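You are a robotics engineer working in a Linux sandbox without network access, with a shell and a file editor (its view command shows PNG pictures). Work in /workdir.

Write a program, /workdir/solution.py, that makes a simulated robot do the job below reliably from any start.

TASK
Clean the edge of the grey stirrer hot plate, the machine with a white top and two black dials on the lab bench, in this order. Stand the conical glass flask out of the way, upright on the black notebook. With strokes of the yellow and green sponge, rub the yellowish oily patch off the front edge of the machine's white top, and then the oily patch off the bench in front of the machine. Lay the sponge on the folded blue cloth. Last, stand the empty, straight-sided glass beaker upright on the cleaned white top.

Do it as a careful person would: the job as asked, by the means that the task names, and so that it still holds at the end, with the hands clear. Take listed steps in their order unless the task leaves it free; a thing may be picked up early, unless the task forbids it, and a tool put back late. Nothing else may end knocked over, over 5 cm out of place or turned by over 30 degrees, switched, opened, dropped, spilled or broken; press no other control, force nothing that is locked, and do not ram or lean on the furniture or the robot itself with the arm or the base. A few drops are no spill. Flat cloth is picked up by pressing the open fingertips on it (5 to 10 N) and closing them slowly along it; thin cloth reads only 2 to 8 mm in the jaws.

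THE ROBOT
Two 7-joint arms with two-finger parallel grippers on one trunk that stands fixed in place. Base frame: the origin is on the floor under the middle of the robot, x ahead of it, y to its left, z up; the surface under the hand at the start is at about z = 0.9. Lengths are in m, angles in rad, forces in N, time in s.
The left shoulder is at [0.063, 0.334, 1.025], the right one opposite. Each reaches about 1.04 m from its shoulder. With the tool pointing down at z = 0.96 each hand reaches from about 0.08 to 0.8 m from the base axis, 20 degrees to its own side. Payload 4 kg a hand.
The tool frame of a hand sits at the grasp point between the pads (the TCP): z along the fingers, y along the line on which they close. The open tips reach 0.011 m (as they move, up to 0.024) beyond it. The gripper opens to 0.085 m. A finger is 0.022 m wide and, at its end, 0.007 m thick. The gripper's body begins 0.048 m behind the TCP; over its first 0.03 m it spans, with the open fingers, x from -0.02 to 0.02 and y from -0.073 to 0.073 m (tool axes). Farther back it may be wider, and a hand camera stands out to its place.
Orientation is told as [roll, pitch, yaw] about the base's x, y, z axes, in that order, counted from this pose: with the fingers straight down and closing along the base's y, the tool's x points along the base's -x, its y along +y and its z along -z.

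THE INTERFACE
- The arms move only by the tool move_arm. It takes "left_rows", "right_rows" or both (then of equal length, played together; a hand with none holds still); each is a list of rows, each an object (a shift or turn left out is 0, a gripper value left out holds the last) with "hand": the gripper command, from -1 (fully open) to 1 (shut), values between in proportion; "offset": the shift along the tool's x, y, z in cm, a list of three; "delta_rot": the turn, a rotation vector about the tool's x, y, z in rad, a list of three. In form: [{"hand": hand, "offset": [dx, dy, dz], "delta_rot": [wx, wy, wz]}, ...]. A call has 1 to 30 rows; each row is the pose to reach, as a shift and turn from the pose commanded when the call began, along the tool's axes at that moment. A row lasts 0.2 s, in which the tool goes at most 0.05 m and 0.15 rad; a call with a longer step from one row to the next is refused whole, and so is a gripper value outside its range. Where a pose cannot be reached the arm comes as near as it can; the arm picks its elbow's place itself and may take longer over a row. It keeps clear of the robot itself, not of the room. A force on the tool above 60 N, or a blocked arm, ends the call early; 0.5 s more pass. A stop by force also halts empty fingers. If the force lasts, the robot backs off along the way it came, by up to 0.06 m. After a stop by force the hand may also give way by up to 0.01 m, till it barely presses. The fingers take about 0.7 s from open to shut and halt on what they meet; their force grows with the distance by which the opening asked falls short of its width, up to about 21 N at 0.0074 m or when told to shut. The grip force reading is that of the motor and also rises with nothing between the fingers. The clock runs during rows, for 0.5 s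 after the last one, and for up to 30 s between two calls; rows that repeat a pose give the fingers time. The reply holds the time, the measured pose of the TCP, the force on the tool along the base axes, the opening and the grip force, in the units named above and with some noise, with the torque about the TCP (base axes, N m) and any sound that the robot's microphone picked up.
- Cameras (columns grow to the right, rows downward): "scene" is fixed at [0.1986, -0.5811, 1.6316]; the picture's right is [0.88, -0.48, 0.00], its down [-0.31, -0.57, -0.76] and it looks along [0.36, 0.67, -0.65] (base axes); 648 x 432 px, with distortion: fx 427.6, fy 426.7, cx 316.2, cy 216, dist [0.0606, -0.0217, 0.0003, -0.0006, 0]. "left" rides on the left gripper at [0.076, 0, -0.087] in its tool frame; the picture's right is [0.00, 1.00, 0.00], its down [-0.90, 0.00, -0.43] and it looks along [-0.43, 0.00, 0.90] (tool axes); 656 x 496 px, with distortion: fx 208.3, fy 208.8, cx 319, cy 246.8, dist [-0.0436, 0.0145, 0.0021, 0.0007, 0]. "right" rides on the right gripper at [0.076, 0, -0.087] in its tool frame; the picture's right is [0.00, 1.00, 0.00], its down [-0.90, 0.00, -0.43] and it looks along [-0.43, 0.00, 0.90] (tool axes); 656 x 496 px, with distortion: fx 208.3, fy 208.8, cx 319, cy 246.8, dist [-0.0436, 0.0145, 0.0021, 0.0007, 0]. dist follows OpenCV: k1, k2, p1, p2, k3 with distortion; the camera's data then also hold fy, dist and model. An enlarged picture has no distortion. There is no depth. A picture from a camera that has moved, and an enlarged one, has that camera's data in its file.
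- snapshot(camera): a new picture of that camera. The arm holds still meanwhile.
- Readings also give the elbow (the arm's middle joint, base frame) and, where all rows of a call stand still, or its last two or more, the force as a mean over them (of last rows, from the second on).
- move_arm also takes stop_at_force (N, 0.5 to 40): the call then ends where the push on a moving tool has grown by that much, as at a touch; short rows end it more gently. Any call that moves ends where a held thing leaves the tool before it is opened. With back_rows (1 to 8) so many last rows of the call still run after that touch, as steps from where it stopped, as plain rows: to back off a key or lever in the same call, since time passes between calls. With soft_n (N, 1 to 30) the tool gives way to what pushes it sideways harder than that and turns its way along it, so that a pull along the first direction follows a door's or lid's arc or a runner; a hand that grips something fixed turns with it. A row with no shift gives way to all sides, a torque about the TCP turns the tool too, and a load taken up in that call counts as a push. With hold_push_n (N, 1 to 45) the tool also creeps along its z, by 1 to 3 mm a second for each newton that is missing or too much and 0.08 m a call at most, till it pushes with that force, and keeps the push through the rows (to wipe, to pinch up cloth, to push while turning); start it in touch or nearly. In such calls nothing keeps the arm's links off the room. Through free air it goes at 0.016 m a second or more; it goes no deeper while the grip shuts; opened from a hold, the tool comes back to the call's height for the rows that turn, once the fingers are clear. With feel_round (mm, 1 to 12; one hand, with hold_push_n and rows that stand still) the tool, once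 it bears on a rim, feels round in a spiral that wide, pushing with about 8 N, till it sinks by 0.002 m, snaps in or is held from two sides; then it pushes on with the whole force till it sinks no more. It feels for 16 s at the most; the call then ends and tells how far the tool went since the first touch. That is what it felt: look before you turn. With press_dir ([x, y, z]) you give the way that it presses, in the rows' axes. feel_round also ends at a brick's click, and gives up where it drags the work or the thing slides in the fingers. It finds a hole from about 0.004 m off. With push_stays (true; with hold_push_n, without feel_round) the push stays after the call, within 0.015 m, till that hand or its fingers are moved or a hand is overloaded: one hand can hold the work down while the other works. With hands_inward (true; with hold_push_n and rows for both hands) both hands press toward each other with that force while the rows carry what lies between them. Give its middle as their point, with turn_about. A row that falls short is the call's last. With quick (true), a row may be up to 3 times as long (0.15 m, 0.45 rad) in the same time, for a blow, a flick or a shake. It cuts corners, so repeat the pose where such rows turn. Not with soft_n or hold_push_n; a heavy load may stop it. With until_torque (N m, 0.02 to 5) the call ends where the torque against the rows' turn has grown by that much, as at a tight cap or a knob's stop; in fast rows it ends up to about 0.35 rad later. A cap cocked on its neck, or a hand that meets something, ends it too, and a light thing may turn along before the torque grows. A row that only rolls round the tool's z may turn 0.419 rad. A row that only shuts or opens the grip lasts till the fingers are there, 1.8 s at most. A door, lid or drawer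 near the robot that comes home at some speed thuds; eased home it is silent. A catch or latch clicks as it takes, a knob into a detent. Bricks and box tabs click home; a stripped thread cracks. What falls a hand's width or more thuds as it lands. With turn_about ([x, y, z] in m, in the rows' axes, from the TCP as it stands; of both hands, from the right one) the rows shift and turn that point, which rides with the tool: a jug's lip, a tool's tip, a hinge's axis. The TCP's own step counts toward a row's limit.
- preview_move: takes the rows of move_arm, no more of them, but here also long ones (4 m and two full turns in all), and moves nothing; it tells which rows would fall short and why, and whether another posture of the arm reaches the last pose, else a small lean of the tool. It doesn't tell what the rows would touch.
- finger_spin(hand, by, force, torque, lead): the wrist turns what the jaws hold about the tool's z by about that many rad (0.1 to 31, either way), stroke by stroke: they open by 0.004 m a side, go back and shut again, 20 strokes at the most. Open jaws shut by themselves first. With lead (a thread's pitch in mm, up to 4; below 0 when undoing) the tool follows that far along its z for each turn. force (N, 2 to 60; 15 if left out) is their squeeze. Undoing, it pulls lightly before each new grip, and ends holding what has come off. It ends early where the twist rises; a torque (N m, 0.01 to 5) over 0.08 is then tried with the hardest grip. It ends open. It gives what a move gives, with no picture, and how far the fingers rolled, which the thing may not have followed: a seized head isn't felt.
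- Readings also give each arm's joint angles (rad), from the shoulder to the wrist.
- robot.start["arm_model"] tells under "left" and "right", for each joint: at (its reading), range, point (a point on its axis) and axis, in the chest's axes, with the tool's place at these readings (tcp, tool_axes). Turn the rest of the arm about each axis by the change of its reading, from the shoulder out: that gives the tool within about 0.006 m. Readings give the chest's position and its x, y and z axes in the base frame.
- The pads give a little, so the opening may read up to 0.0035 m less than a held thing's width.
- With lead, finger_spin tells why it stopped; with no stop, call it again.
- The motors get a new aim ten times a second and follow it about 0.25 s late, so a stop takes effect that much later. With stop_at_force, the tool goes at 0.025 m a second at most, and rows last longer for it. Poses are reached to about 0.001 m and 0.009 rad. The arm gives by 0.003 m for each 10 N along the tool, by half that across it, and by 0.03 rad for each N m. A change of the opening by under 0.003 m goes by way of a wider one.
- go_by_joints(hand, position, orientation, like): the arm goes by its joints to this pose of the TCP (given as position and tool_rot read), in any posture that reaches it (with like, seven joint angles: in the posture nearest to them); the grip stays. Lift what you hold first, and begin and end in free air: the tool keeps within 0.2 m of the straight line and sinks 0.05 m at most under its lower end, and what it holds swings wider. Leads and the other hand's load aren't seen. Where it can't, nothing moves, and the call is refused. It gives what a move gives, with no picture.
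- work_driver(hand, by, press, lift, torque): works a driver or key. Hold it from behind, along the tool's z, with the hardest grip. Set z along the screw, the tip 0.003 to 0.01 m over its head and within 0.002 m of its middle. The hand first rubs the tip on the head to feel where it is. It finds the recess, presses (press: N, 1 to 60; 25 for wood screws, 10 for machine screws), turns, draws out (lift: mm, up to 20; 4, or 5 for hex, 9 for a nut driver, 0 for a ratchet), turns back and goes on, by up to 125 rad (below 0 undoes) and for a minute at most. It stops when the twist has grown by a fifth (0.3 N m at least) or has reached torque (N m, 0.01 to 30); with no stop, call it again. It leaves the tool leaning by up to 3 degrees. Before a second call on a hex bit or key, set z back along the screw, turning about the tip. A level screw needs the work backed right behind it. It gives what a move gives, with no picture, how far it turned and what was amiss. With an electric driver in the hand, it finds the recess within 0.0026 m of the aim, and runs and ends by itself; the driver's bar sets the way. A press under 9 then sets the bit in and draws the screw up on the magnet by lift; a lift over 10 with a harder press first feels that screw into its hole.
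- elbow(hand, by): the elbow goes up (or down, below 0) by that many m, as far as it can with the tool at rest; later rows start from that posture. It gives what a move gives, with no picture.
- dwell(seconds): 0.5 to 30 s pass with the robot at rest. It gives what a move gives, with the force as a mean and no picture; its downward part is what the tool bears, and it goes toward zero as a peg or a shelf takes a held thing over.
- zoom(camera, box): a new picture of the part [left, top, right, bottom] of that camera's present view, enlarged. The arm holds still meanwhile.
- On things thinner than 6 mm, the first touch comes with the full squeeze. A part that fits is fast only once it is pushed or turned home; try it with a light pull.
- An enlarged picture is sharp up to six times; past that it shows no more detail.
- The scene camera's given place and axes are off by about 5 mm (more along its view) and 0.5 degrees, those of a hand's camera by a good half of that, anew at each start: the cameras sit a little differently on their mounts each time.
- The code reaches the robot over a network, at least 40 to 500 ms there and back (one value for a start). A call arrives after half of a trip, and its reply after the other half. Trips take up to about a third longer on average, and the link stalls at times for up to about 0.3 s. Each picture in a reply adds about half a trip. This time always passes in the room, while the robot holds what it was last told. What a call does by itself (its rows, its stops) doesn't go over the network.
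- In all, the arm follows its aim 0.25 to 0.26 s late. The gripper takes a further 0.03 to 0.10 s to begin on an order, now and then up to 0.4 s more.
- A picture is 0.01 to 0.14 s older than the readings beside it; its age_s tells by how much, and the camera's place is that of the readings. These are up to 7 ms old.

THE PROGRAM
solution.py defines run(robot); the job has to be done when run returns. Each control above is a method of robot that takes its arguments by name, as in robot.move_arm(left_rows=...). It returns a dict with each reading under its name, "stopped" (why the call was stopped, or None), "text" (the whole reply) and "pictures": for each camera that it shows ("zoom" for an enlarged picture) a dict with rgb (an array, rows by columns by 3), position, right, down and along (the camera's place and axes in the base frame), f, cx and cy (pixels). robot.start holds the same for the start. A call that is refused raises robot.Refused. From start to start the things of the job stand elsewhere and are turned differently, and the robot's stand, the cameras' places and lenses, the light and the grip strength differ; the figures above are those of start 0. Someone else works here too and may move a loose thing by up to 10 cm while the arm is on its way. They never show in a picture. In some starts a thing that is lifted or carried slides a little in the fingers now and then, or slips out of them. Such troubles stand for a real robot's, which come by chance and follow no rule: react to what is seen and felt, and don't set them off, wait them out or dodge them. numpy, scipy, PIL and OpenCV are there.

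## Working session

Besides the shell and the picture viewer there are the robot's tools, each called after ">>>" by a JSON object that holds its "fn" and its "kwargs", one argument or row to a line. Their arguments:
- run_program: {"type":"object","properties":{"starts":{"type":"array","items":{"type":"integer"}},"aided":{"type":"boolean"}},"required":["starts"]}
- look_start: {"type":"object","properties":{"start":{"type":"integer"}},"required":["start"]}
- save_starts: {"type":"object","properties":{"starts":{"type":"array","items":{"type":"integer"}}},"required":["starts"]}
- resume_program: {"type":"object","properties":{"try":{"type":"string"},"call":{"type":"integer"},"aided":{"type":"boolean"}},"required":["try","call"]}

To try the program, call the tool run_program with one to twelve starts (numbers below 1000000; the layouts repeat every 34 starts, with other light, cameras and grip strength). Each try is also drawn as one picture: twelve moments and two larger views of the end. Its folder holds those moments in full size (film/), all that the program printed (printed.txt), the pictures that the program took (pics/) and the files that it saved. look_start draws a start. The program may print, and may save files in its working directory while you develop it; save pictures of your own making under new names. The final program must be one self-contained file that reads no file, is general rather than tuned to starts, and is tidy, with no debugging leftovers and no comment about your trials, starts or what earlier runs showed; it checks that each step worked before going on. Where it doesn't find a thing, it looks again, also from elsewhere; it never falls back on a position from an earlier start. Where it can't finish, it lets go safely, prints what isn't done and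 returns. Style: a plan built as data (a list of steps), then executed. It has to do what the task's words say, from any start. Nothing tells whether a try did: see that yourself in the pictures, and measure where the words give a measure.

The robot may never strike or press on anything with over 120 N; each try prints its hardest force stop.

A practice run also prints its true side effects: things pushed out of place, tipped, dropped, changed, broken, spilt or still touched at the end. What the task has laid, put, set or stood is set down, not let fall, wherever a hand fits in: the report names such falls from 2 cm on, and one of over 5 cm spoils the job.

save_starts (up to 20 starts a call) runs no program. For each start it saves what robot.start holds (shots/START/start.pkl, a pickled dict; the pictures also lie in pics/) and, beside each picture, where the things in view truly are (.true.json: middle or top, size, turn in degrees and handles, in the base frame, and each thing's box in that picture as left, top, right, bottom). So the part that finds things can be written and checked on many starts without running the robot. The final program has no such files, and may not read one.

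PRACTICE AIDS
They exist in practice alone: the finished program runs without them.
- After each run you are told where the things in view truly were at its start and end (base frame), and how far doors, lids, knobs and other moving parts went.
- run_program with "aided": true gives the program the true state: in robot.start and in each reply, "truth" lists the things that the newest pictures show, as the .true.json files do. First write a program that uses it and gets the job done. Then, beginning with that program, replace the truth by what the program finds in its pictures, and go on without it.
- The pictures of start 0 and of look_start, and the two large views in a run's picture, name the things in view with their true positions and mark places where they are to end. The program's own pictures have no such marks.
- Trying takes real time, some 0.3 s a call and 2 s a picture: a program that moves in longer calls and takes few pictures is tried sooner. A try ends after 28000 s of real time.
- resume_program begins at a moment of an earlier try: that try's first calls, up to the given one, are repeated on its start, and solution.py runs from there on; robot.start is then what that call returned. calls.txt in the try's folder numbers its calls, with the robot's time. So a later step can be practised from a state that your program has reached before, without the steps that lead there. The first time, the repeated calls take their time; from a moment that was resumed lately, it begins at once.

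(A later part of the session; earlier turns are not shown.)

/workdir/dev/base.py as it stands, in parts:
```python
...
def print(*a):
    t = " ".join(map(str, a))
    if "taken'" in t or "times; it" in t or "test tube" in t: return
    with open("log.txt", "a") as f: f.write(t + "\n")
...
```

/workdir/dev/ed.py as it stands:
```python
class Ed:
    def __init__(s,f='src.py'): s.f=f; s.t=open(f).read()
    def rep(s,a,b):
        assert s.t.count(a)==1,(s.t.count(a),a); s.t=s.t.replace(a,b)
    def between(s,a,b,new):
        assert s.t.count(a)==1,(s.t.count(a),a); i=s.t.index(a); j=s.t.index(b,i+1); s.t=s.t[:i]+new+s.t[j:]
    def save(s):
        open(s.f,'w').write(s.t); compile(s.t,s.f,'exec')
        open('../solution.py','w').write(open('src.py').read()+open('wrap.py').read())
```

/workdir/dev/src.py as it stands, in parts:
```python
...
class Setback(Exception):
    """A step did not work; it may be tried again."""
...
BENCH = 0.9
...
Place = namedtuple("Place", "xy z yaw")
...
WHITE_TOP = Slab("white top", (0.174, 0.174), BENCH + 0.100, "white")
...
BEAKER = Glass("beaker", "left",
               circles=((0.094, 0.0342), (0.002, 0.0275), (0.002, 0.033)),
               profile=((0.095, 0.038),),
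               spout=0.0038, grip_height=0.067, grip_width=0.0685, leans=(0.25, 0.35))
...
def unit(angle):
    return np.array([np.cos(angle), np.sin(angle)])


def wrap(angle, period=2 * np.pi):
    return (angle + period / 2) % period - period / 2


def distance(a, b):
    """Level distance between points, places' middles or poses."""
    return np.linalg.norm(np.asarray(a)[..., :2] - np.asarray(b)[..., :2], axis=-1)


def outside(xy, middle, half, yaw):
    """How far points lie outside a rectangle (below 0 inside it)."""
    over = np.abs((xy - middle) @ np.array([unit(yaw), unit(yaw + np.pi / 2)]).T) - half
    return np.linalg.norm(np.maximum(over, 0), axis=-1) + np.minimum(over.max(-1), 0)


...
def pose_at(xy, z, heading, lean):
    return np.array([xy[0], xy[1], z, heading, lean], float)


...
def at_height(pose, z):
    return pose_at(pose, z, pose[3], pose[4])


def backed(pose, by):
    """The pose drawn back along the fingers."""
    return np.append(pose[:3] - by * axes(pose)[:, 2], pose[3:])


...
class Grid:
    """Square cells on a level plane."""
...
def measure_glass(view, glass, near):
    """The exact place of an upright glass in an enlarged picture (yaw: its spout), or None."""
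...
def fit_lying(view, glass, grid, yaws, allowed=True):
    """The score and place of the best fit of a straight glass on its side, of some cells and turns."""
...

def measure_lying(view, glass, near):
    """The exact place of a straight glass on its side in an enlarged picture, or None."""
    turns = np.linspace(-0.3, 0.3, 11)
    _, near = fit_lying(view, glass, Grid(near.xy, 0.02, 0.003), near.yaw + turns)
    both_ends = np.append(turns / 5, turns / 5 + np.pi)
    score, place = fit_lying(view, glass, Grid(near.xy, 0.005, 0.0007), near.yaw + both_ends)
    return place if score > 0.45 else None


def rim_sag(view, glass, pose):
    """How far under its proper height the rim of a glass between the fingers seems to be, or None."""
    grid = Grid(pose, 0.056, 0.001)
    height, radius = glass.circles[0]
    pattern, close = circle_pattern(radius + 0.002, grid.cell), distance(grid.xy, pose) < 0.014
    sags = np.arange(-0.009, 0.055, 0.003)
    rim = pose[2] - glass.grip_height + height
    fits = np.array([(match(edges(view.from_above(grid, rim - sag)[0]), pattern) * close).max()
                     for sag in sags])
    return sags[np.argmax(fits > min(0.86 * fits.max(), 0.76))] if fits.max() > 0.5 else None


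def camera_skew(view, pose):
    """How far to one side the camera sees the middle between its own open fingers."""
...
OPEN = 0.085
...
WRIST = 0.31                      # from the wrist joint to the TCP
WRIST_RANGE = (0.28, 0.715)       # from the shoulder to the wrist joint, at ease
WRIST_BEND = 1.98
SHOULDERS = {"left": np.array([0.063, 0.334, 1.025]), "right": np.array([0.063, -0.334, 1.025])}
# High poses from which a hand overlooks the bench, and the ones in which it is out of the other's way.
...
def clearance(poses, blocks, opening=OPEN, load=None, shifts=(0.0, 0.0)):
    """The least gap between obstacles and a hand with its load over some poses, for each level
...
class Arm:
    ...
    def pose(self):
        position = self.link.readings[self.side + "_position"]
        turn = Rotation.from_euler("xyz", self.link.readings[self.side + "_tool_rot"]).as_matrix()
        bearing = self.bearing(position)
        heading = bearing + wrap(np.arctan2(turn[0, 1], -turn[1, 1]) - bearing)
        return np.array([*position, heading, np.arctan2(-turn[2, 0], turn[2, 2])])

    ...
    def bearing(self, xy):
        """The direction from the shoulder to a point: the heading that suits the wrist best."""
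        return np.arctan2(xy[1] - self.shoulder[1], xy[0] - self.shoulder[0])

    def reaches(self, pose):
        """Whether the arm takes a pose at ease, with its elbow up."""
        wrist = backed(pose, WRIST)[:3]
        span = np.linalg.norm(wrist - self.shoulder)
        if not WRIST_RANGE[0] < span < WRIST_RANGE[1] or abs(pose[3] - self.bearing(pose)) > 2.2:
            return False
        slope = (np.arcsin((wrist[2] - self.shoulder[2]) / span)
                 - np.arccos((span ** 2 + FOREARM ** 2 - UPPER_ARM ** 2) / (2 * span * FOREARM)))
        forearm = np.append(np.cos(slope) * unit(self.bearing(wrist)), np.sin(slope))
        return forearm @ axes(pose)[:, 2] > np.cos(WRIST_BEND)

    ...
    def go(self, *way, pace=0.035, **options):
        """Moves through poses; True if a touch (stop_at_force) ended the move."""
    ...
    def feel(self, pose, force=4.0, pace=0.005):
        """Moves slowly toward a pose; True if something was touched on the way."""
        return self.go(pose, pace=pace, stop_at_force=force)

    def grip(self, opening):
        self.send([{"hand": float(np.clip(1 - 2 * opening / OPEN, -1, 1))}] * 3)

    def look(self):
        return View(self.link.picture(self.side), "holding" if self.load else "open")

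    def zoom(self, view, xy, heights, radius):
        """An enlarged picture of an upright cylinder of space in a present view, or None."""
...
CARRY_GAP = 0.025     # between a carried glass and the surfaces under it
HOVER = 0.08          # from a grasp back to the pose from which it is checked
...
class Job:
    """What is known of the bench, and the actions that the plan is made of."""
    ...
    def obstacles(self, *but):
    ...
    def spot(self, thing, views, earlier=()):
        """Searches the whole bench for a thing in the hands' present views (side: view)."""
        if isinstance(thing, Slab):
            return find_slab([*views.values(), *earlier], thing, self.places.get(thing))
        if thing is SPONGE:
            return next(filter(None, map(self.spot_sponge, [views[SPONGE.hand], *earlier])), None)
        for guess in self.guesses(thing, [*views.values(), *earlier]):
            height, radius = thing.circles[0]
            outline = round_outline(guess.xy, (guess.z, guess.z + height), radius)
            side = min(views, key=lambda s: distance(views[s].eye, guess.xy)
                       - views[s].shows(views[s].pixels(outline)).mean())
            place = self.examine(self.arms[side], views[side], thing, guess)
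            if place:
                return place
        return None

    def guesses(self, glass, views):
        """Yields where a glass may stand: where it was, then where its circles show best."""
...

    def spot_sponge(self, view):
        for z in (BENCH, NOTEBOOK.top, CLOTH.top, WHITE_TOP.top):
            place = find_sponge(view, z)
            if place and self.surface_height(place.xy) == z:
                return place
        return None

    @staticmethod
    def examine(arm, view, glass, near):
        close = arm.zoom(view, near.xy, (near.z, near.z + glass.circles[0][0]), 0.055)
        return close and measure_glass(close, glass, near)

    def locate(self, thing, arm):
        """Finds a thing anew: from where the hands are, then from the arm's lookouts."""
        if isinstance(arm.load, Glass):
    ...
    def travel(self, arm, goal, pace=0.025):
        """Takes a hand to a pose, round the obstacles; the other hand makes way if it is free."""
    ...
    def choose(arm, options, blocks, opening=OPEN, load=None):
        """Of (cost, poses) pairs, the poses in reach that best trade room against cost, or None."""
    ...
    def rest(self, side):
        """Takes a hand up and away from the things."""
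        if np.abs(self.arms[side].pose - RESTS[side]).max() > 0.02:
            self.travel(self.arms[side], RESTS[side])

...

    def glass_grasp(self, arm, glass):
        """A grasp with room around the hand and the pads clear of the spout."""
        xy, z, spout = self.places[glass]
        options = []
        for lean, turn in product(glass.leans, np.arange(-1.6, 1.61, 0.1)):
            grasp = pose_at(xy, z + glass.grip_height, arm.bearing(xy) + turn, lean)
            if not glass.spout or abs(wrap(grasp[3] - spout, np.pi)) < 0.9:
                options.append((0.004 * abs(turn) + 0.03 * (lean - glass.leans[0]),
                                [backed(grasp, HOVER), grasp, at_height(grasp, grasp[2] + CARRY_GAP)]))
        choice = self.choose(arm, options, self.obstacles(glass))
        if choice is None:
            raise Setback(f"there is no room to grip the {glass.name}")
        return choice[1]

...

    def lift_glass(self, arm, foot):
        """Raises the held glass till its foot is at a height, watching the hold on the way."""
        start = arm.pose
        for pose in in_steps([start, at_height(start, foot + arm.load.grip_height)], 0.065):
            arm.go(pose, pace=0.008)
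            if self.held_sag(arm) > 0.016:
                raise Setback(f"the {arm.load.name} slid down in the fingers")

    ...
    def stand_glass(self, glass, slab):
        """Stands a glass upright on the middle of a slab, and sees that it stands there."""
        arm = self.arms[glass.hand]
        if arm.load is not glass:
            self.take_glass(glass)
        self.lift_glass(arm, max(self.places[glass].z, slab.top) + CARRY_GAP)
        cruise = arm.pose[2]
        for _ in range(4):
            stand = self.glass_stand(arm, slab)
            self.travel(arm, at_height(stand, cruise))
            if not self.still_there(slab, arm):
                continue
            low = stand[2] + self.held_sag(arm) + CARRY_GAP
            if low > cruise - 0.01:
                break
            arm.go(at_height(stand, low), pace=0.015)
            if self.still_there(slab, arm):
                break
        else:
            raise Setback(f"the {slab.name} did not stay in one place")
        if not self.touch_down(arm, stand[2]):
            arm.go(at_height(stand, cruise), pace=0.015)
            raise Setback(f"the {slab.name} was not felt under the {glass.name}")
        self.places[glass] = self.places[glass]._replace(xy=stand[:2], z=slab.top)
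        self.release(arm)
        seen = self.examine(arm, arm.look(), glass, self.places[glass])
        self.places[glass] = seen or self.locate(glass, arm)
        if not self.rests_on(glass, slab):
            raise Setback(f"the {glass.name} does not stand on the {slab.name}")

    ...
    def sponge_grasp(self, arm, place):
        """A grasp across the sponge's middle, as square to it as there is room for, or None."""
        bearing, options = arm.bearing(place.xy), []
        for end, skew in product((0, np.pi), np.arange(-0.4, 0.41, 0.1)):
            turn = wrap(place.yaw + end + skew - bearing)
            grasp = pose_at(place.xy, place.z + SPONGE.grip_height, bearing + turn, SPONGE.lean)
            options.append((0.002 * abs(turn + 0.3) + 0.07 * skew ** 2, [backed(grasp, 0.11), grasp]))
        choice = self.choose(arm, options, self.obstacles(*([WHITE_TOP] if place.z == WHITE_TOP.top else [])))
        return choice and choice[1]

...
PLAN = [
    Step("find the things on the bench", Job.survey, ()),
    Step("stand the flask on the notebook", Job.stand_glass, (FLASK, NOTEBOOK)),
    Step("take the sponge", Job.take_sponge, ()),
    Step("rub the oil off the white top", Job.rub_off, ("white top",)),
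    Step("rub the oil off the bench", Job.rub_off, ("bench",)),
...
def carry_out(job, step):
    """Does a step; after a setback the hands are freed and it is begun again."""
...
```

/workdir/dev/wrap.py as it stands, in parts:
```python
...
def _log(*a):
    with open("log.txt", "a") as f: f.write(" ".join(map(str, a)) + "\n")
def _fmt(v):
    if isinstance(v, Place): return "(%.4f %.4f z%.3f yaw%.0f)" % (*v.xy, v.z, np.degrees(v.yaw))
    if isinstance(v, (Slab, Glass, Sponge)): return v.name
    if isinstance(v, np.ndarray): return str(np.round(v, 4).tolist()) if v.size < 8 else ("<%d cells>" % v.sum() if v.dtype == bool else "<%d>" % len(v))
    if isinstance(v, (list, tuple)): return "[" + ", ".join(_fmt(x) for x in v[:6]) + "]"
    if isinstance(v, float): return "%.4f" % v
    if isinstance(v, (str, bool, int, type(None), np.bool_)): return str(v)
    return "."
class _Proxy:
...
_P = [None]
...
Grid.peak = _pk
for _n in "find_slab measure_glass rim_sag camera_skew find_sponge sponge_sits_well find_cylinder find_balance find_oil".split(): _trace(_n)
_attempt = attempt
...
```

```bash
cd /workdir/dev; cat > e11.py <<'E'
from ed import *
e=Ed()
e.between('def measure_lying(','def rim_sag(','''def measure_lying(view, glass, near):
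    """The exact place of a straight glass on its side in an enlarged picture, or None, also where
    the picture does not tell its mouth from its foot."""
    turns = np.linspace(-0.3, 0.3, 11)
    _, near = fit_lying(view, glass, Grid(near.xy, 0.02, 0.003), near.yaw + turns)
    grid = Grid(near.xy, 0.005, 0.0007)
    fits = [fit_lying(view, glass, grid, near.yaw + end + turns / 5) for end in (0, np.pi)]
    (reversed_score, _), (score, place) = sorted(fits, key=lambda pair: pair[0])
    return place if score > max(0.5, reversed_score + 0.035) else None


''')
e.rep('''WRIST_BEND = 1.98
''','''WRIST_BEND, WRIST_ROLL = 1.98, 2.8
HALF_WIDTH = 0.44                 # farther to the side than this, a wrist may meet a wall
''')
e.rep('''        if not WRIST_RANGE[0] < span < WRIST_RANGE[1] or abs(pose[3] - self.bearing(pose)) > 2.2:
''','''        if not WRIST_RANGE[0] < span < WRIST_RANGE[1] or abs(pose[3] - self.bearing(pose)) > WRIST_ROLL:
''')
e.rep('''            options.append((0.002 * abs(turn + 0.3) + 0.07 * skew ** 2, [backed(grasp, 0.11), grasp]))
''','''            if abs(turn) < 2.2:
                options.append((0.002 * abs(turn + 0.3) + 0.07 * skew ** 2, [backed(grasp, 0.11), grasp]))
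''')
e.rep('''            if place:
                return place
        return None

    def guesses(''','''            if place:
                return place
        return self.spot_fallen(views[thing.hand]) if thing is BEAKER and thing in self.places else None

    def guesses(''')
e.rep('''    def spot_sponge(self, view):''','''    def spot_fallen(self, view):
        """Searches the bench round the beaker's former place for the beaker on its side."""
        arm, xy = self.arms[BEAKER.hand], self.places[BEAKER].xy
        grid, close = Grid(xy, 0.22, 0.004), arm.zoom(view, xy, (BENCH,), 0.27)
        if not close:
            return None
        free = [outside(grid.xy, *block[:3]) > block.radius + 0.015 for block in self.obstacles(BEAKER)]
        _, near = fit_lying(close, BEAKER, grid, np.arange(0, np.pi, 0.13), np.all(free, 0))
        return self.examine(arm, view, BEAKER, near)

    def spot_sponge(self, view):''')
e.rep('''    def examine(arm, view, glass, near):
        close = arm.zoom(view, near.xy, (near.z, near.z + glass.circles[0][0]), 0.055)
        return close and measure_glass(close, glass, near)
''','''    def examine(arm, view, glass, near):
        """The exact place of a glass that is thought to be near some place, or None."""
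        measure, radius = (measure_lying, 0.07) if isinstance(near, Lying) else (measure_glass, 0.055)
        close = arm.zoom(view, near.xy, (near.z, near.z + glass.circles[0][0]), radius)
        return close and measure(close, glass, near)
''')
e.rep('''    def look(self):
        return {side''','''    def has_fallen(self, glass):
        return isinstance(self.places[glass], Lying)

    def look(self):
        return {side''')
e.between('    def glass_grasp(','    def lift_glass(','''    def upright_grasps(self, arm, glass):
        """Yields (cost, grasp) pairs that keep the pads clear of the spout."""
        xy, z, spout = self.places[glass]
        for lean, turn in product(glass.leans, np.arange(-1.6, 1.61, 0.1)):
            grasp = pose_at(xy, z + glass.grip_height, arm.bearing(xy) + turn, lean)
            if not glass.spout or abs(wrap(grasp[3] - spout, np.pi)) < 0.9:
                yield 0.004 * abs(turn) + 0.03 * (lean - glass.leans[0]), grasp

    def fallen_grasps(self, arm, glass):
        """Yields (cost, grasp) pairs from which a quarter turn more of lean sets the glass upright."""
        (xy, z, mouth), (length, radius) = self.places[glass], glass.circles[0]
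        xy = xy + (glass.grip_height - length / 2) * unit(mouth)
        for lean in np.arange(-0.6, -0.05, 0.1):
            grasp = pose_at(xy, z + radius + 0.002, arm.bearing(xy) + wrap(mouth - arm.bearing(xy)), lean)
            if abs(backed(grasp, HOVER + WRIST)[1]) < HALF_WIDTH:
                yield 0.03 * abs(lean + 0.4), grasp

    def glass_grasp(self, arm, glass):
        """A grasp with room around the hand."""
        grasps = self.fallen_grasps if self.has_fallen(glass) else self.upright_grasps
        options = [(cost, [backed(grasp, HOVER), grasp, at_height(grasp, grasp[2] + CARRY_GAP)])
                   for cost, grasp in grasps(arm, glass)]
        choice = self.choose(arm, options, self.obstacles(glass))
        if choice is None:
            raise Setback(f"there is no room to grip the {glass.name}")
        return choice[1]

    def line_up(self, arm, glass):
        """Brings the open hand over a glass till a close look confirms its place; gives the grasp."""
        for _ in range(6):
            grasp = self.glass_grasp(arm, glass)
            self.travel(arm, backed(grasp, HOVER))
            view = arm.look()
            place = self.examine(arm, view, glass, self.places[glass])
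            if not place:
                self.locate(glass, arm)
                continue
            place = self.places[glass] = place._replace(xy=place.xy - camera_skew(view, arm.pose))
            if self.has_fallen(glass):
                exact = self.glass_grasp(arm, glass)
                askew = abs(exact[3] - grasp[3]) > 0.1
            else:
                exact = pose_at(place.xy, *grasp[2:])
                askew = glass.spout and abs(wrap(grasp[3] - place.yaw, np.pi)) > 1.0
            if distance(exact, grasp) < 0.006 and not askew:
                return exact
        raise Setback(f"the hand did not get in line with the {glass.name}")

    def take_glass(self, glass):
        arm = self.arms[glass.hand]
        grasp = self.line_up(arm, glass)
        arm.go(backed(grasp, 0.055), pace=0.008)
        if arm.feel(grasp) or self.sag(arm, glass) is None:
            arm.go(backed(grasp, HOVER), pace=0.015)
            raise Setback(f"the fingers did not get round the {glass.name}")
        arm.load, arm.source = glass, grasp
        arm.grip(glass.grip_width - 0.012)
        if abs(arm.opening - glass.grip_width) > 0.007:
            raise Setback(f"the fingers did not close on the {glass.name}")
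        arm.first_sag = self.sag(arm, glass) or 0.0

    def sag(self, arm, glass):
        """The rim's sag in a new picture; a glass taken from its side does not show one."""
        return 0.0 if self.has_fallen(glass) else rim_sag(arm.look(), glass, arm.pose)

    def held_sag(self, arm):
        """How far the held glass has slid down in the fingers."""
        glass = arm.load
        if arm.opening < glass.grip_width - 0.008:
            raise Setback(f"the {glass.name} slipped out of the fingers")
        sag = self.sag(arm, glass)
        return 0.0 if sag is None else max(sag - arm.first_sag, 0.0)

''')
e.rep('''        options = []
        for turn in np.arange(-1.2, 1.21, 0.1):
            stand = pose_at(xy, slab.top + glass.grip_height, arm.bearing(xy) + turn, arm.source[4])
''','''        lean, options = arm.source[4] + (np.pi / 2 if self.has_fallen(glass) else 0), []
        for turn in np.arange(-1.2, 1.21, 0.1):
            stand = pose_at(xy, slab.top + glass.grip_height, arm.bearing(xy) + turn, lean)
''')
e.rep('''self.places[glass] = self.places[glass]._replace(xy=stand[:2], z=slab.top)''','''self.places[glass] = Place(stand[:2], slab.top, self.places[glass].yaw)''')
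e.save()
w=Ed('wrap.py'); w.rep('isinstance(v, Place)','isinstance(v, (Place, Lying))'); w.rep('"find_slab measure_glass','"fit_lying measure_lying find_slab measure_glass'); w.save()
E
python3 e11.py; cat s1.py; cat stage.py; grep -n "lab beaker\|STEP\|SETBACK" ../runs/009_start4/log.txt | tail -20
```

```text
def run(robot):
    _P[0] = _Proxy(robot)
    r = _P[0]
    if not robot.start.get("pictures") or "left" not in robot.start["pictures"] or "right" not in robot.start["pictures"]:
        r.start = dict(robot.start, pictures={s: r.snapshot(camera=s)["pictures"][s] for s in SHOULDERS})
    job = Job(r); arm = job.arms["left"]
    arm.grip(OPEN)
    for pose in (*LOOKOUTS["left"], [0.26, 0.30, 1.10, 0, 0.35], [0.28, 0.26, 1.06, 0.8, 0.3], [0.30, 0.30, 1.06, -0.8, 0.1]):
        try:
            job.travel(arm, np.array(pose)); v = arm.look(); arm.zoom(v, np.array([0.304, 0.295]), (0.9, 0.97), 0.08)
        except Setback as s: print(s)
    job.link.picture("scene")
import sys
open('../solution.py','w').write(open('src.py').read()+open('wrap.py').read()+open(sys.argv[1]).read())
279:      * lab beaker [0.343, 0.203, 1.006] 0 -168.0
281:      * lab beaker [0.344, 0.205, 0.948] 0 -168.0
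286:STEP free the right hand
295:STEP rub the oil off the bench
324:      * lab beaker [0.344, 0.203, 1.01] 0 -168.0
327:      * lab beaker [0.343, 0.205, 1.073] 0 -164.0
330:      * lab beaker [0.378, 0.318, 1.072] 0 175.0
333:SETBACK
334:STEP free the left hand
335:      * lab beaker [0.344, 0.207, 1.008] 0 -164.0
337:      * lab beaker [0.345, 0.207, 0.948] 0 -164.0
342:STEP free the right hand
351:STEP rub the oil off the bench
381:      * lab beaker [0.345, 0.208, 1.01] 0 -164.0
384:      * lab beaker [0.304, 0.295, 0.936] 89 -174.0
386:SETBACK
387:STEP free the left hand
390:STEP free the right hand
399:STEP take the left hand clear
401:STEP take the right hand clear
```

```bash
cd /workdir/dev; cat > s3.py <<'E'

def _topple(job, seed):
    """Test fixture: leaves the beaker on its side in front of the machine."""
    rng = np.random.default_rng(seed); arm = job.arms["left"]; top = job.places[WHITE_TOP].xy
    job.take_glass(BEAKER); job.lift_glass(arm, BENCH + 0.03)
    for k in range(5000):
        if k % 250 == 0: mouth = rng.uniform(-np.pi, np.pi)
        lean = rng.choice([-0.6, 1.1])
        xy = top + (rng.uniform(-0.285, -0.21), rng.uniform(-0.06, 0.2))
        heading = arm.bearing(xy) + wrap(mouth + (0 if lean < 0 else np.pi) - arm.bearing(xy))
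        pose = pose_at(xy, 0.985, heading, lean)
        if arm.reaches(pose) and arm.reaches(backed(pose, 0.1)) and backed(pose, 0.41)[1] < 0.44 and backed(pose, 0.41)[0] > 0.15 and clearance([at_height(pose, 0.965), backed(pose, 0.1), pose_at(xy + 0.03 * unit(mouth), *pose[2:])], job.obstacles(), load=BEAKER) > 0.008 and xy[0] - 0.03 * np.cos(mouth) > top[0] - 0.3: break
    _log("staged mouth", np.degrees(wrap(mouth)), xy); print("staged mouth", round(np.degrees(wrap(mouth))), xy.round(3))
    job.travel(arm, at_height(pose, 1.01)); arm.feel(at_height(pose, 0.955), 2.0, 0.0025)
    arm.load = None; arm.grip(OPEN); arm.go(backed(arm.pose, 0.1), pace=0.01); job.rest("left")

def run(robot):
    r = _P[0] = _Proxy(robot)
    job = Job(r)
    for step in PLAN[:2]: carry_out(job, step)
    job.rest("right")
    _topple(job, int(robot.start["pictures"]["left"]["rgb"].sum()))
    print(carry_out(job, PLAN[-2])); job.rest("left"); job.look(); print(r.truth["lab beaker"])
E
python3 stage.py s3.py
```

```text
(no output)
```

>>> {"fn": "run_program", "kwargs": {
  "starts": [49,50,51,52],
  "aided": true
}}

```text
start 49: the program ran to its end; ended at 149 s after 110 calls; force stops 0; side effects: none; picture: runs/021_start49/film.png
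truly, at the start (base frame, m): conical flask middle [0.608, 0.12, 1.072], turned 90.0 degrees; notebook middle [0.47, -0.26, 0.906], turned 90.0 degrees; sponge middle [0.485, -0.088, 0.916]; folded cleaning cloth middle [0.69, -0.11, 0.91], turned 90.0 degrees; lab beaker middle [0.34, 0.296, 0.947], turned 90.0 degrees; plate top [0.628, 0.12, 1.0], turned -90.0 degrees; stirrer plate heat dial middle [0.471, 0.165, 0.95], turned to 270.0 degrees (shut 270.0, open 0.0); lab balance side door middle [0.568, 0.289, 1.091], slid to 0.0 (shut 0.0, open 0.108); stirrer plate stir dial middle [0.471, 0.075, 0.95], turned to 0.0 degrees (shut 0.0, open 180.0); lab balance tare button middle [0.423, 0.328, 0.951], slid to -0.0 (shut 0.0, open 0.002); stirring rod middle [0.318, -0.3, 0.903], turned -87.0 degrees; stirrer plate middle [0.613, 0.12, 0.95], turned -90.0 degrees; balance pan middle [0.568, 0.39, 0.993], turned 90.0 degrees; measuring cylinder middle [0.668, -0.27, 1.025], turned -90.0 degrees; lab balance middle [0.543, 0.39, 1.055], turned -90.0 degrees
truly, at the end (base frame, m): conical flask middle [0.463, -0.256, 0.985], turned 57.0 degrees; notebook middle [0.47, -0.26, 0.906], turned 90.0 degrees; sponge middle [0.485, -0.088, 0.916]; folded cleaning cloth middle [0.69, -0.11, 0.91], turned 90.0 degrees; lab beaker middle [0.624, 0.118, 1.047], turned -36.0 degrees; plate top [0.628, 0.12, 1.0], turned -90.0 degrees; lab balance side door middle [0.569, 0.288, 1.091], slid to 0.0001 (shut 0.0, open 0.108); lab balance tare button middle [0.424, 0.327, 0.951], slid to -0.0 (shut 0.0, open 0.002); balance pan middle [0.568, 0.39, 0.993], turned 90.0 degrees; stirring rod middle [0.318, -0.3, 0.903], turned -87.0 degrees; lab balance middle [0.543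, 0.389, 1.055], turned -90.0 degrees; stirrer plate heat dial middle [0.471, 0.165, 0.95], turned to 270.0 degrees (shut 270.0, open 0.0); measuring cylinder middle [0.668, -0.27, 1.025], turned -90.0 degrees; stirrer plate stir dial middle [0.471, 0.075, 0.95], turned to 0.0 degrees (shut 0.0, open 180.0)
truly, parts that move: stirrer plate heat dial turns from 270 (shut) to 0 (open) degrees: 270 at the start, 270 to 270 on the way, 270 at the end; lab balance side door slides from 0 (shut) to 108 (open) mm: 0 at the start, 0 to 0.1 on the way, 0.1 at the end; stirrer plate stir dial turns from 0 (shut) to 180 (open) degrees: 0 at the start, 0 to 0 on the way, 0 at the end; lab balance tare button slides from 0 (shut) to 2 (open) mm: -0 at the start, -0 to -0 on the way, -0 at the end; right lab bench gas tap turns from 0 (shut) to 88 (open) degrees: 0 at the start, 0 to 0 on the way, 0 at the end
staged mouth -177 [0.403 0.198]
True
{'name': 'lab beaker', 'centre': [0.624, 0.118, 1.047], 'size': [0.075, 0.071, 0.095], 'yaw': -36.0, 'tilt': 0, 'foot_top_z': [1.0, 1.095]}

start 50: the program ran to its end; ended at 189 s after 113 calls; force stops 0; side effects: none; picture: runs/021_start50/film.png
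truly, at the start (base frame, m): conical flask middle [0.561, 0.051, 1.072], turned 123.0 degrees; notebook middle [0.42, -0.31, 0.906], turned 90.0 degrees; sponge middle [0.299, -0.067, 0.916]; folded cleaning cloth middle [0.64, -0.16, 0.91], turned 90.0 degrees; lab beaker middle [0.29, 0.246, 0.947], turned 90.0 degrees; plate top [0.578, 0.07, 1.0], turned -90.0 degrees; lab balance side door middle [0.518, 0.239, 1.091], slid to 0.0 (shut 0.0, open 0.108); stirrer plate heat dial middle [0.421, 0.115, 0.95], turned to 270.0 degrees (shut 270.0, open 0.0); lab balance tare button middle [0.373, 0.278, 0.951], slid to -0.0 (shut 0.0, open 0.002); stirrer plate stir dial middle [0.421, 0.025, 0.95], turned to 0.0 degrees (shut 0.0, open 180.0); balance pan middle [0.518, 0.34, 0.993], turned 90.0 degrees; lab balance middle [0.493, 0.34, 1.055], turned -90.0 degrees; stirrer plate middle [0.563, 0.07, 0.95], turned -90.0 degrees; stirring rod middle [0.268, -0.35, 0.903], turned -87.0 degrees; measuring cylinder middle [0.618, -0.32, 1.025], turned -90.0 degrees
truly, at the end (base frame, m): conical flask middle [0.421, -0.297, 0.985], turned 91.0 degrees; notebook middle [0.42, -0.31, 0.906], turned 90.0 degrees; sponge middle [0.299, -0.067, 0.916]; folded cleaning cloth middle [0.64, -0.16, 0.91], turned 90.0 degrees; lab beaker middle [0.573, 0.069, 1.047], turned 1.0 degrees; plate top [0.578, 0.07, 1.0], turned -90.0 degrees; lab balance side door middle [0.518, 0.239, 1.091], slid to 0.0 (shut 0.0, open 0.108); lab balance tare button middle [0.373, 0.278, 0.951], slid to -0.0 (shut 0.0, open 0.002); balance pan middle [0.518, 0.34, 0.993], turned 90.0 degrees; lab balance middle [0.493, 0.34, 1.055], turned -90.0 degrees; measuring cylinder middle [0.618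, -0.32, 1.025], turned -90.0 degrees; stirrer plate stir dial middle [0.421, 0.025, 0.95], turned to 0.0 degrees (shut 0.0, open 180.0); stirrer plate heat dial middle [0.421, 0.115, 0.95], turned to 270.0 degrees (shut 270.0, open 0.0); stirring rod middle [0.268, -0.35, 0.903], turned -87.0 degrees; test tube middle [0.817, -0.271, 1.299], turned 158.0 degrees; test tube middle [0.817, -0.301, 1.299], turned 158.0 degrees
truly, parts that move: lab balance side door slides from 0 (shut) to 108 (open) mm: 0 at the start, 0 to 0 on the way, 0 at the end; stirrer plate heat dial turns from 270 (shut) to 0 (open) degrees: 270 at the start, 270 to 270 on the way, 270 at the end; lab balance tare button slides from 0 (shut) to 2 (open) mm: -0 at the start, -0 to -0 on the way, -0 at the end; stirrer plate stir dial turns from 0 (shut) to 180 (open) degrees: 0 at the start, 0 to 0 on the way, 0 at the end; right lab bench gas tap turns from 0 (shut) to 88 (open) degrees: 0 at the start, 0 to 0 on the way, 0 at the end
staged mouth -138 [0.324 0.188]
True
{'name': 'lab beaker', 'centre': [0.573, 0.069, 1.047], 'size': [0.075, 0.071, 0.095], 'yaw': 1.0, 'tilt': 0, 'foot_top_z': [1.0, 1.095]}

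start 51: the program ran to its end; ended at 140 s after 88 calls; force stops 0; side effects: beaker broken; picture: runs/021_start51/film.png
truly, at the start (base frame, m): conical flask middle [0.599, 0.13, 1.072], turned 162.0 degrees; notebook middle [0.43, -0.263, 0.906], turned -173.0 degrees; sponge middle [0.46, -0.078, 0.916]; folded cleaning cloth middle [0.69, -0.11, 0.91], turned 90.0 degrees; lab beaker middle [0.362, 0.226, 0.947], turned -17.0 degrees; plate top [0.628, 0.12, 1.0], turned -90.0 degrees; lab balance side door middle [0.568, 0.289, 1.091], slid to 0.0 (shut 0.0, open 0.108); stirrer plate heat dial middle [0.471, 0.165, 0.95], turned to 270.0 degrees (shut 270.0, open 0.0); stirrer plate stir dial middle [0.471, 0.075, 0.95], turned to 0.0 degrees (shut 0.0, open 180.0); lab balance tare button middle [0.423, 0.328, 0.951], slid to -0.0 (shut 0.0, open 0.002); stirring rod middle [0.318, -0.3, 0.903], turned -87.0 degrees; balance pan middle [0.568, 0.39, 0.993], turned 90.0 degrees; stirrer plate middle [0.613, 0.12, 0.95], turned -90.0 degrees; lab balance middle [0.543, 0.39, 1.055], turned -90.0 degrees; measuring cylinder middle [0.668, -0.27, 1.025], turned -90.0 degrees
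truly, at the end (base frame, m): conical flask middle [0.427, -0.258, 0.985], turned 133.0 degrees; notebook middle [0.43, -0.263, 0.906], turned -173.0 degrees; sponge middle [0.46, -0.078, 0.916]; folded cleaning cloth middle [0.69, -0.11, 0.91], turned 90.0 degrees; lab beaker middle [-7.674, 9.461, -59.99], turned 29.0 degrees; plate top [0.628, 0.12, 1.0], turned -90.0 degrees; lab balance side door middle [0.568, 0.289, 1.091], slid to 0.0 (shut 0.0, open 0.108); lab balance tare button middle [0.423, 0.328, 0.951], slid to -0.0 (shut 0.0, open 0.002); balance pan middle [0.568, 0.39, 0.993], turned 90.0 degrees; stirring rod middle [0.318, -0.3, 0.903], turned -87.0 degrees; lab balance middle [0.543, 0.39, 1.055], turned -90.0 degrees; stirrer plate heat dial middle [0.471, 0.165, 0.95], turned to 270.0 degrees (shut 270.0, open 0.0); measuring cylinder middle [0.668, -0.27, 1.025], turned -90.0 degrees; stirrer plate stir dial middle [0.471, 0.075, 0.95], turned to 0.0 degrees (shut 0.0, open 180.0)
truly, parts that move: lab balance side door slides from 0 (shut) to 108 (open) mm: 0 at the start, 0 to 0 on the way, 0 at the end; stirrer plate heat dial turns from 270 (shut) to 0 (open) degrees: 270 at the start, 270 to 270 on the way, 270 at the end; stirrer plate stir dial turns from 0 (shut) to 180 (open) degrees: 0 at the start, 0 to 0 on the way, 0 at the end; lab balance tare button slides from 0 (shut) to 2 (open) mm: -0 at the start, -0 to -0 on the way, -0 at the end; right lab bench gas tap turns from 0 (shut) to 88 (open) degrees: 0 at the start, 0 to 0 on the way, 0 at the end
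staged mouth 156 [0.398 0.314]
Could not stand the beaker on the white top: there is no room to grip the beaker.
Could not stand the beaker on the white top: there is no room to grip the beaker.
Could not stand the beaker on the white top: there is no room to grip the beaker.
Could not stand the beaker on the white top: there is no room to grip the beaker.
Could not stand the beaker on the white top: there is no room to grip the beaker.
False
{'name': 'lab beaker', 'centre': [-7.674, 9.461, -59.99], 'size': [0.075, 0.071, 0.095], 'yaw': 29.0, 'tilt': 79, 'foot_top_z': [-60.048, -59.932]}

start 52: the program ran to its end; ended at 1624 s after 1477 calls; force stops 0; side effects: beaker tipped; picture: runs/021_start52/film.png
truly, at the start (base frame, m): conical flask middle [0.566, 0.116, 1.072], turned -170.0 degrees; notebook middle [0.406, -0.246, 0.906], turned 2.0 degrees; sponge middle [0.346, -0.018, 0.916]; folded cleaning cloth middle [0.64, -0.11, 0.91], turned 90.0 degrees; lab beaker middle [0.323, 0.222, 0.947], turned -59.0 degrees; lab balance side door middle [0.518, 0.289, 1.091], slid to 0.0 (shut 0.0, open 0.108); stirrer plate heat dial middle [0.421, 0.165, 0.95], turned to 270.0 degrees (shut 270.0, open 0.0); lab balance tare button middle [0.373, 0.328, 0.951], slid to -0.0 (shut 0.0, open 0.002); stirrer plate stir dial middle [0.421, 0.075, 0.95], turned to 0.0 degrees (shut 0.0, open 180.0); balance pan middle [0.518, 0.39, 0.993], turned 90.0 degrees; lab balance middle [0.493, 0.39, 1.055], turned -90.0 degrees; stirring rod middle [0.268, -0.3, 0.903], turned -87.0 degrees; stirrer plate middle [0.563, 0.12, 0.95], turned -90.0 degrees; measuring cylinder middle [0.618, -0.27, 1.025], turned -90.0 degrees
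truly, at the end (base frame, m): conical flask middle [0.41, -0.242, 0.985], turned 163.0 degrees; notebook middle [0.406, -0.246, 0.906], turned 2.0 degrees; sponge middle [0.346, -0.018, 0.916]; folded cleaning cloth middle [0.64, -0.11, 0.91], turned 90.0 degrees; plate top [0.578, 0.12, 1.0], turned -90.0 degrees; lab balance side door middle [0.518, 0.289, 1.091], slid to 0.0 (shut 0.0, open 0.108); lab balance tare button middle [0.373, 0.328, 0.951], slid to -0.0 (shut 0.0, open 0.002); balance pan middle [0.518, 0.39, 0.993], turned 90.0 degrees; lab balance middle [0.493, 0.39, 1.055], turned -90.0 degrees; measuring cylinder middle [0.618, -0.27, 1.025], turned -90.0 degrees; stirrer plate heat dial middle [0.421, 0.165, 0.95], turned to 270.0 degrees (shut 270.0, open 0.0); stirring rod middle [0.268, -0.3, 0.903], turned -87.0 degrees; stirrer plate stir dial middle [0.421, 0.075, 0.95], turned to 0.0 degrees (shut 0.0, open 180.0); test tube middle [0.817, -0.221, 1.299], turned 158.0 degrees; test tube middle [0.817, -0.251, 1.299], turned 158.0 degrees; test tube middle [0.817, -0.281, 1.299], turned 158.0 degrees
truly, parts that move: lab balance side door slides from 0 (shut) to 108 (open) mm: 0 at the start, 0 to 0 on the way, 0 at the end; stirrer plate heat dial turns from 270 (shut) to 0 (open) degrees: 270 at the start, 270 to 270 on the way, 270 at the end; lab balance tare button slides from 0 (shut) to 2 (open) mm: -0 at the start, -0 to -0 on the way, -0 at the end; stirrer plate stir dial turns from 0 (shut) to 180 (open) degrees: 0 at the start, 0 to 0 on the way, 0 at the end; right lab bench gas tap turns from 0 (shut) to 88 (open) degrees: 0 at the start, 0 to 0 on the way, 0 at the end; top lab bench drawer slides from 0 (shut) to 525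 (open) mm: 0 at the start, 0 to 0 on the way, 0 at the end; second lab bench drawer slides from 0 (shut) to 525 (open) mm: 0 at the start, 0 to 0 on the way, 0 at the end
staged mouth 109 [0.298 0.153]
Could not stand the beaker on the white top: the hand did not get in line with the beaker.
Could not stand the beaker on the white top: the hand did not get in line with the beaker.
Could not stand the beaker on the white top: the hand did not get in line with the beaker.
Could not stand the beaker on the white top: the hand did not get in line with the beaker.
Could not stand the beaker on the white top: the hand did not get in line with the beaker.
False
{'name': 'lab beaker', 'centre': [0.188, -0.12, 0.081], 'size': [0.075, 0.071, 0.095], 'yaw': -7.0, 'tilt': 89, 'foot_top_z': [0.038, 0.123]}
```

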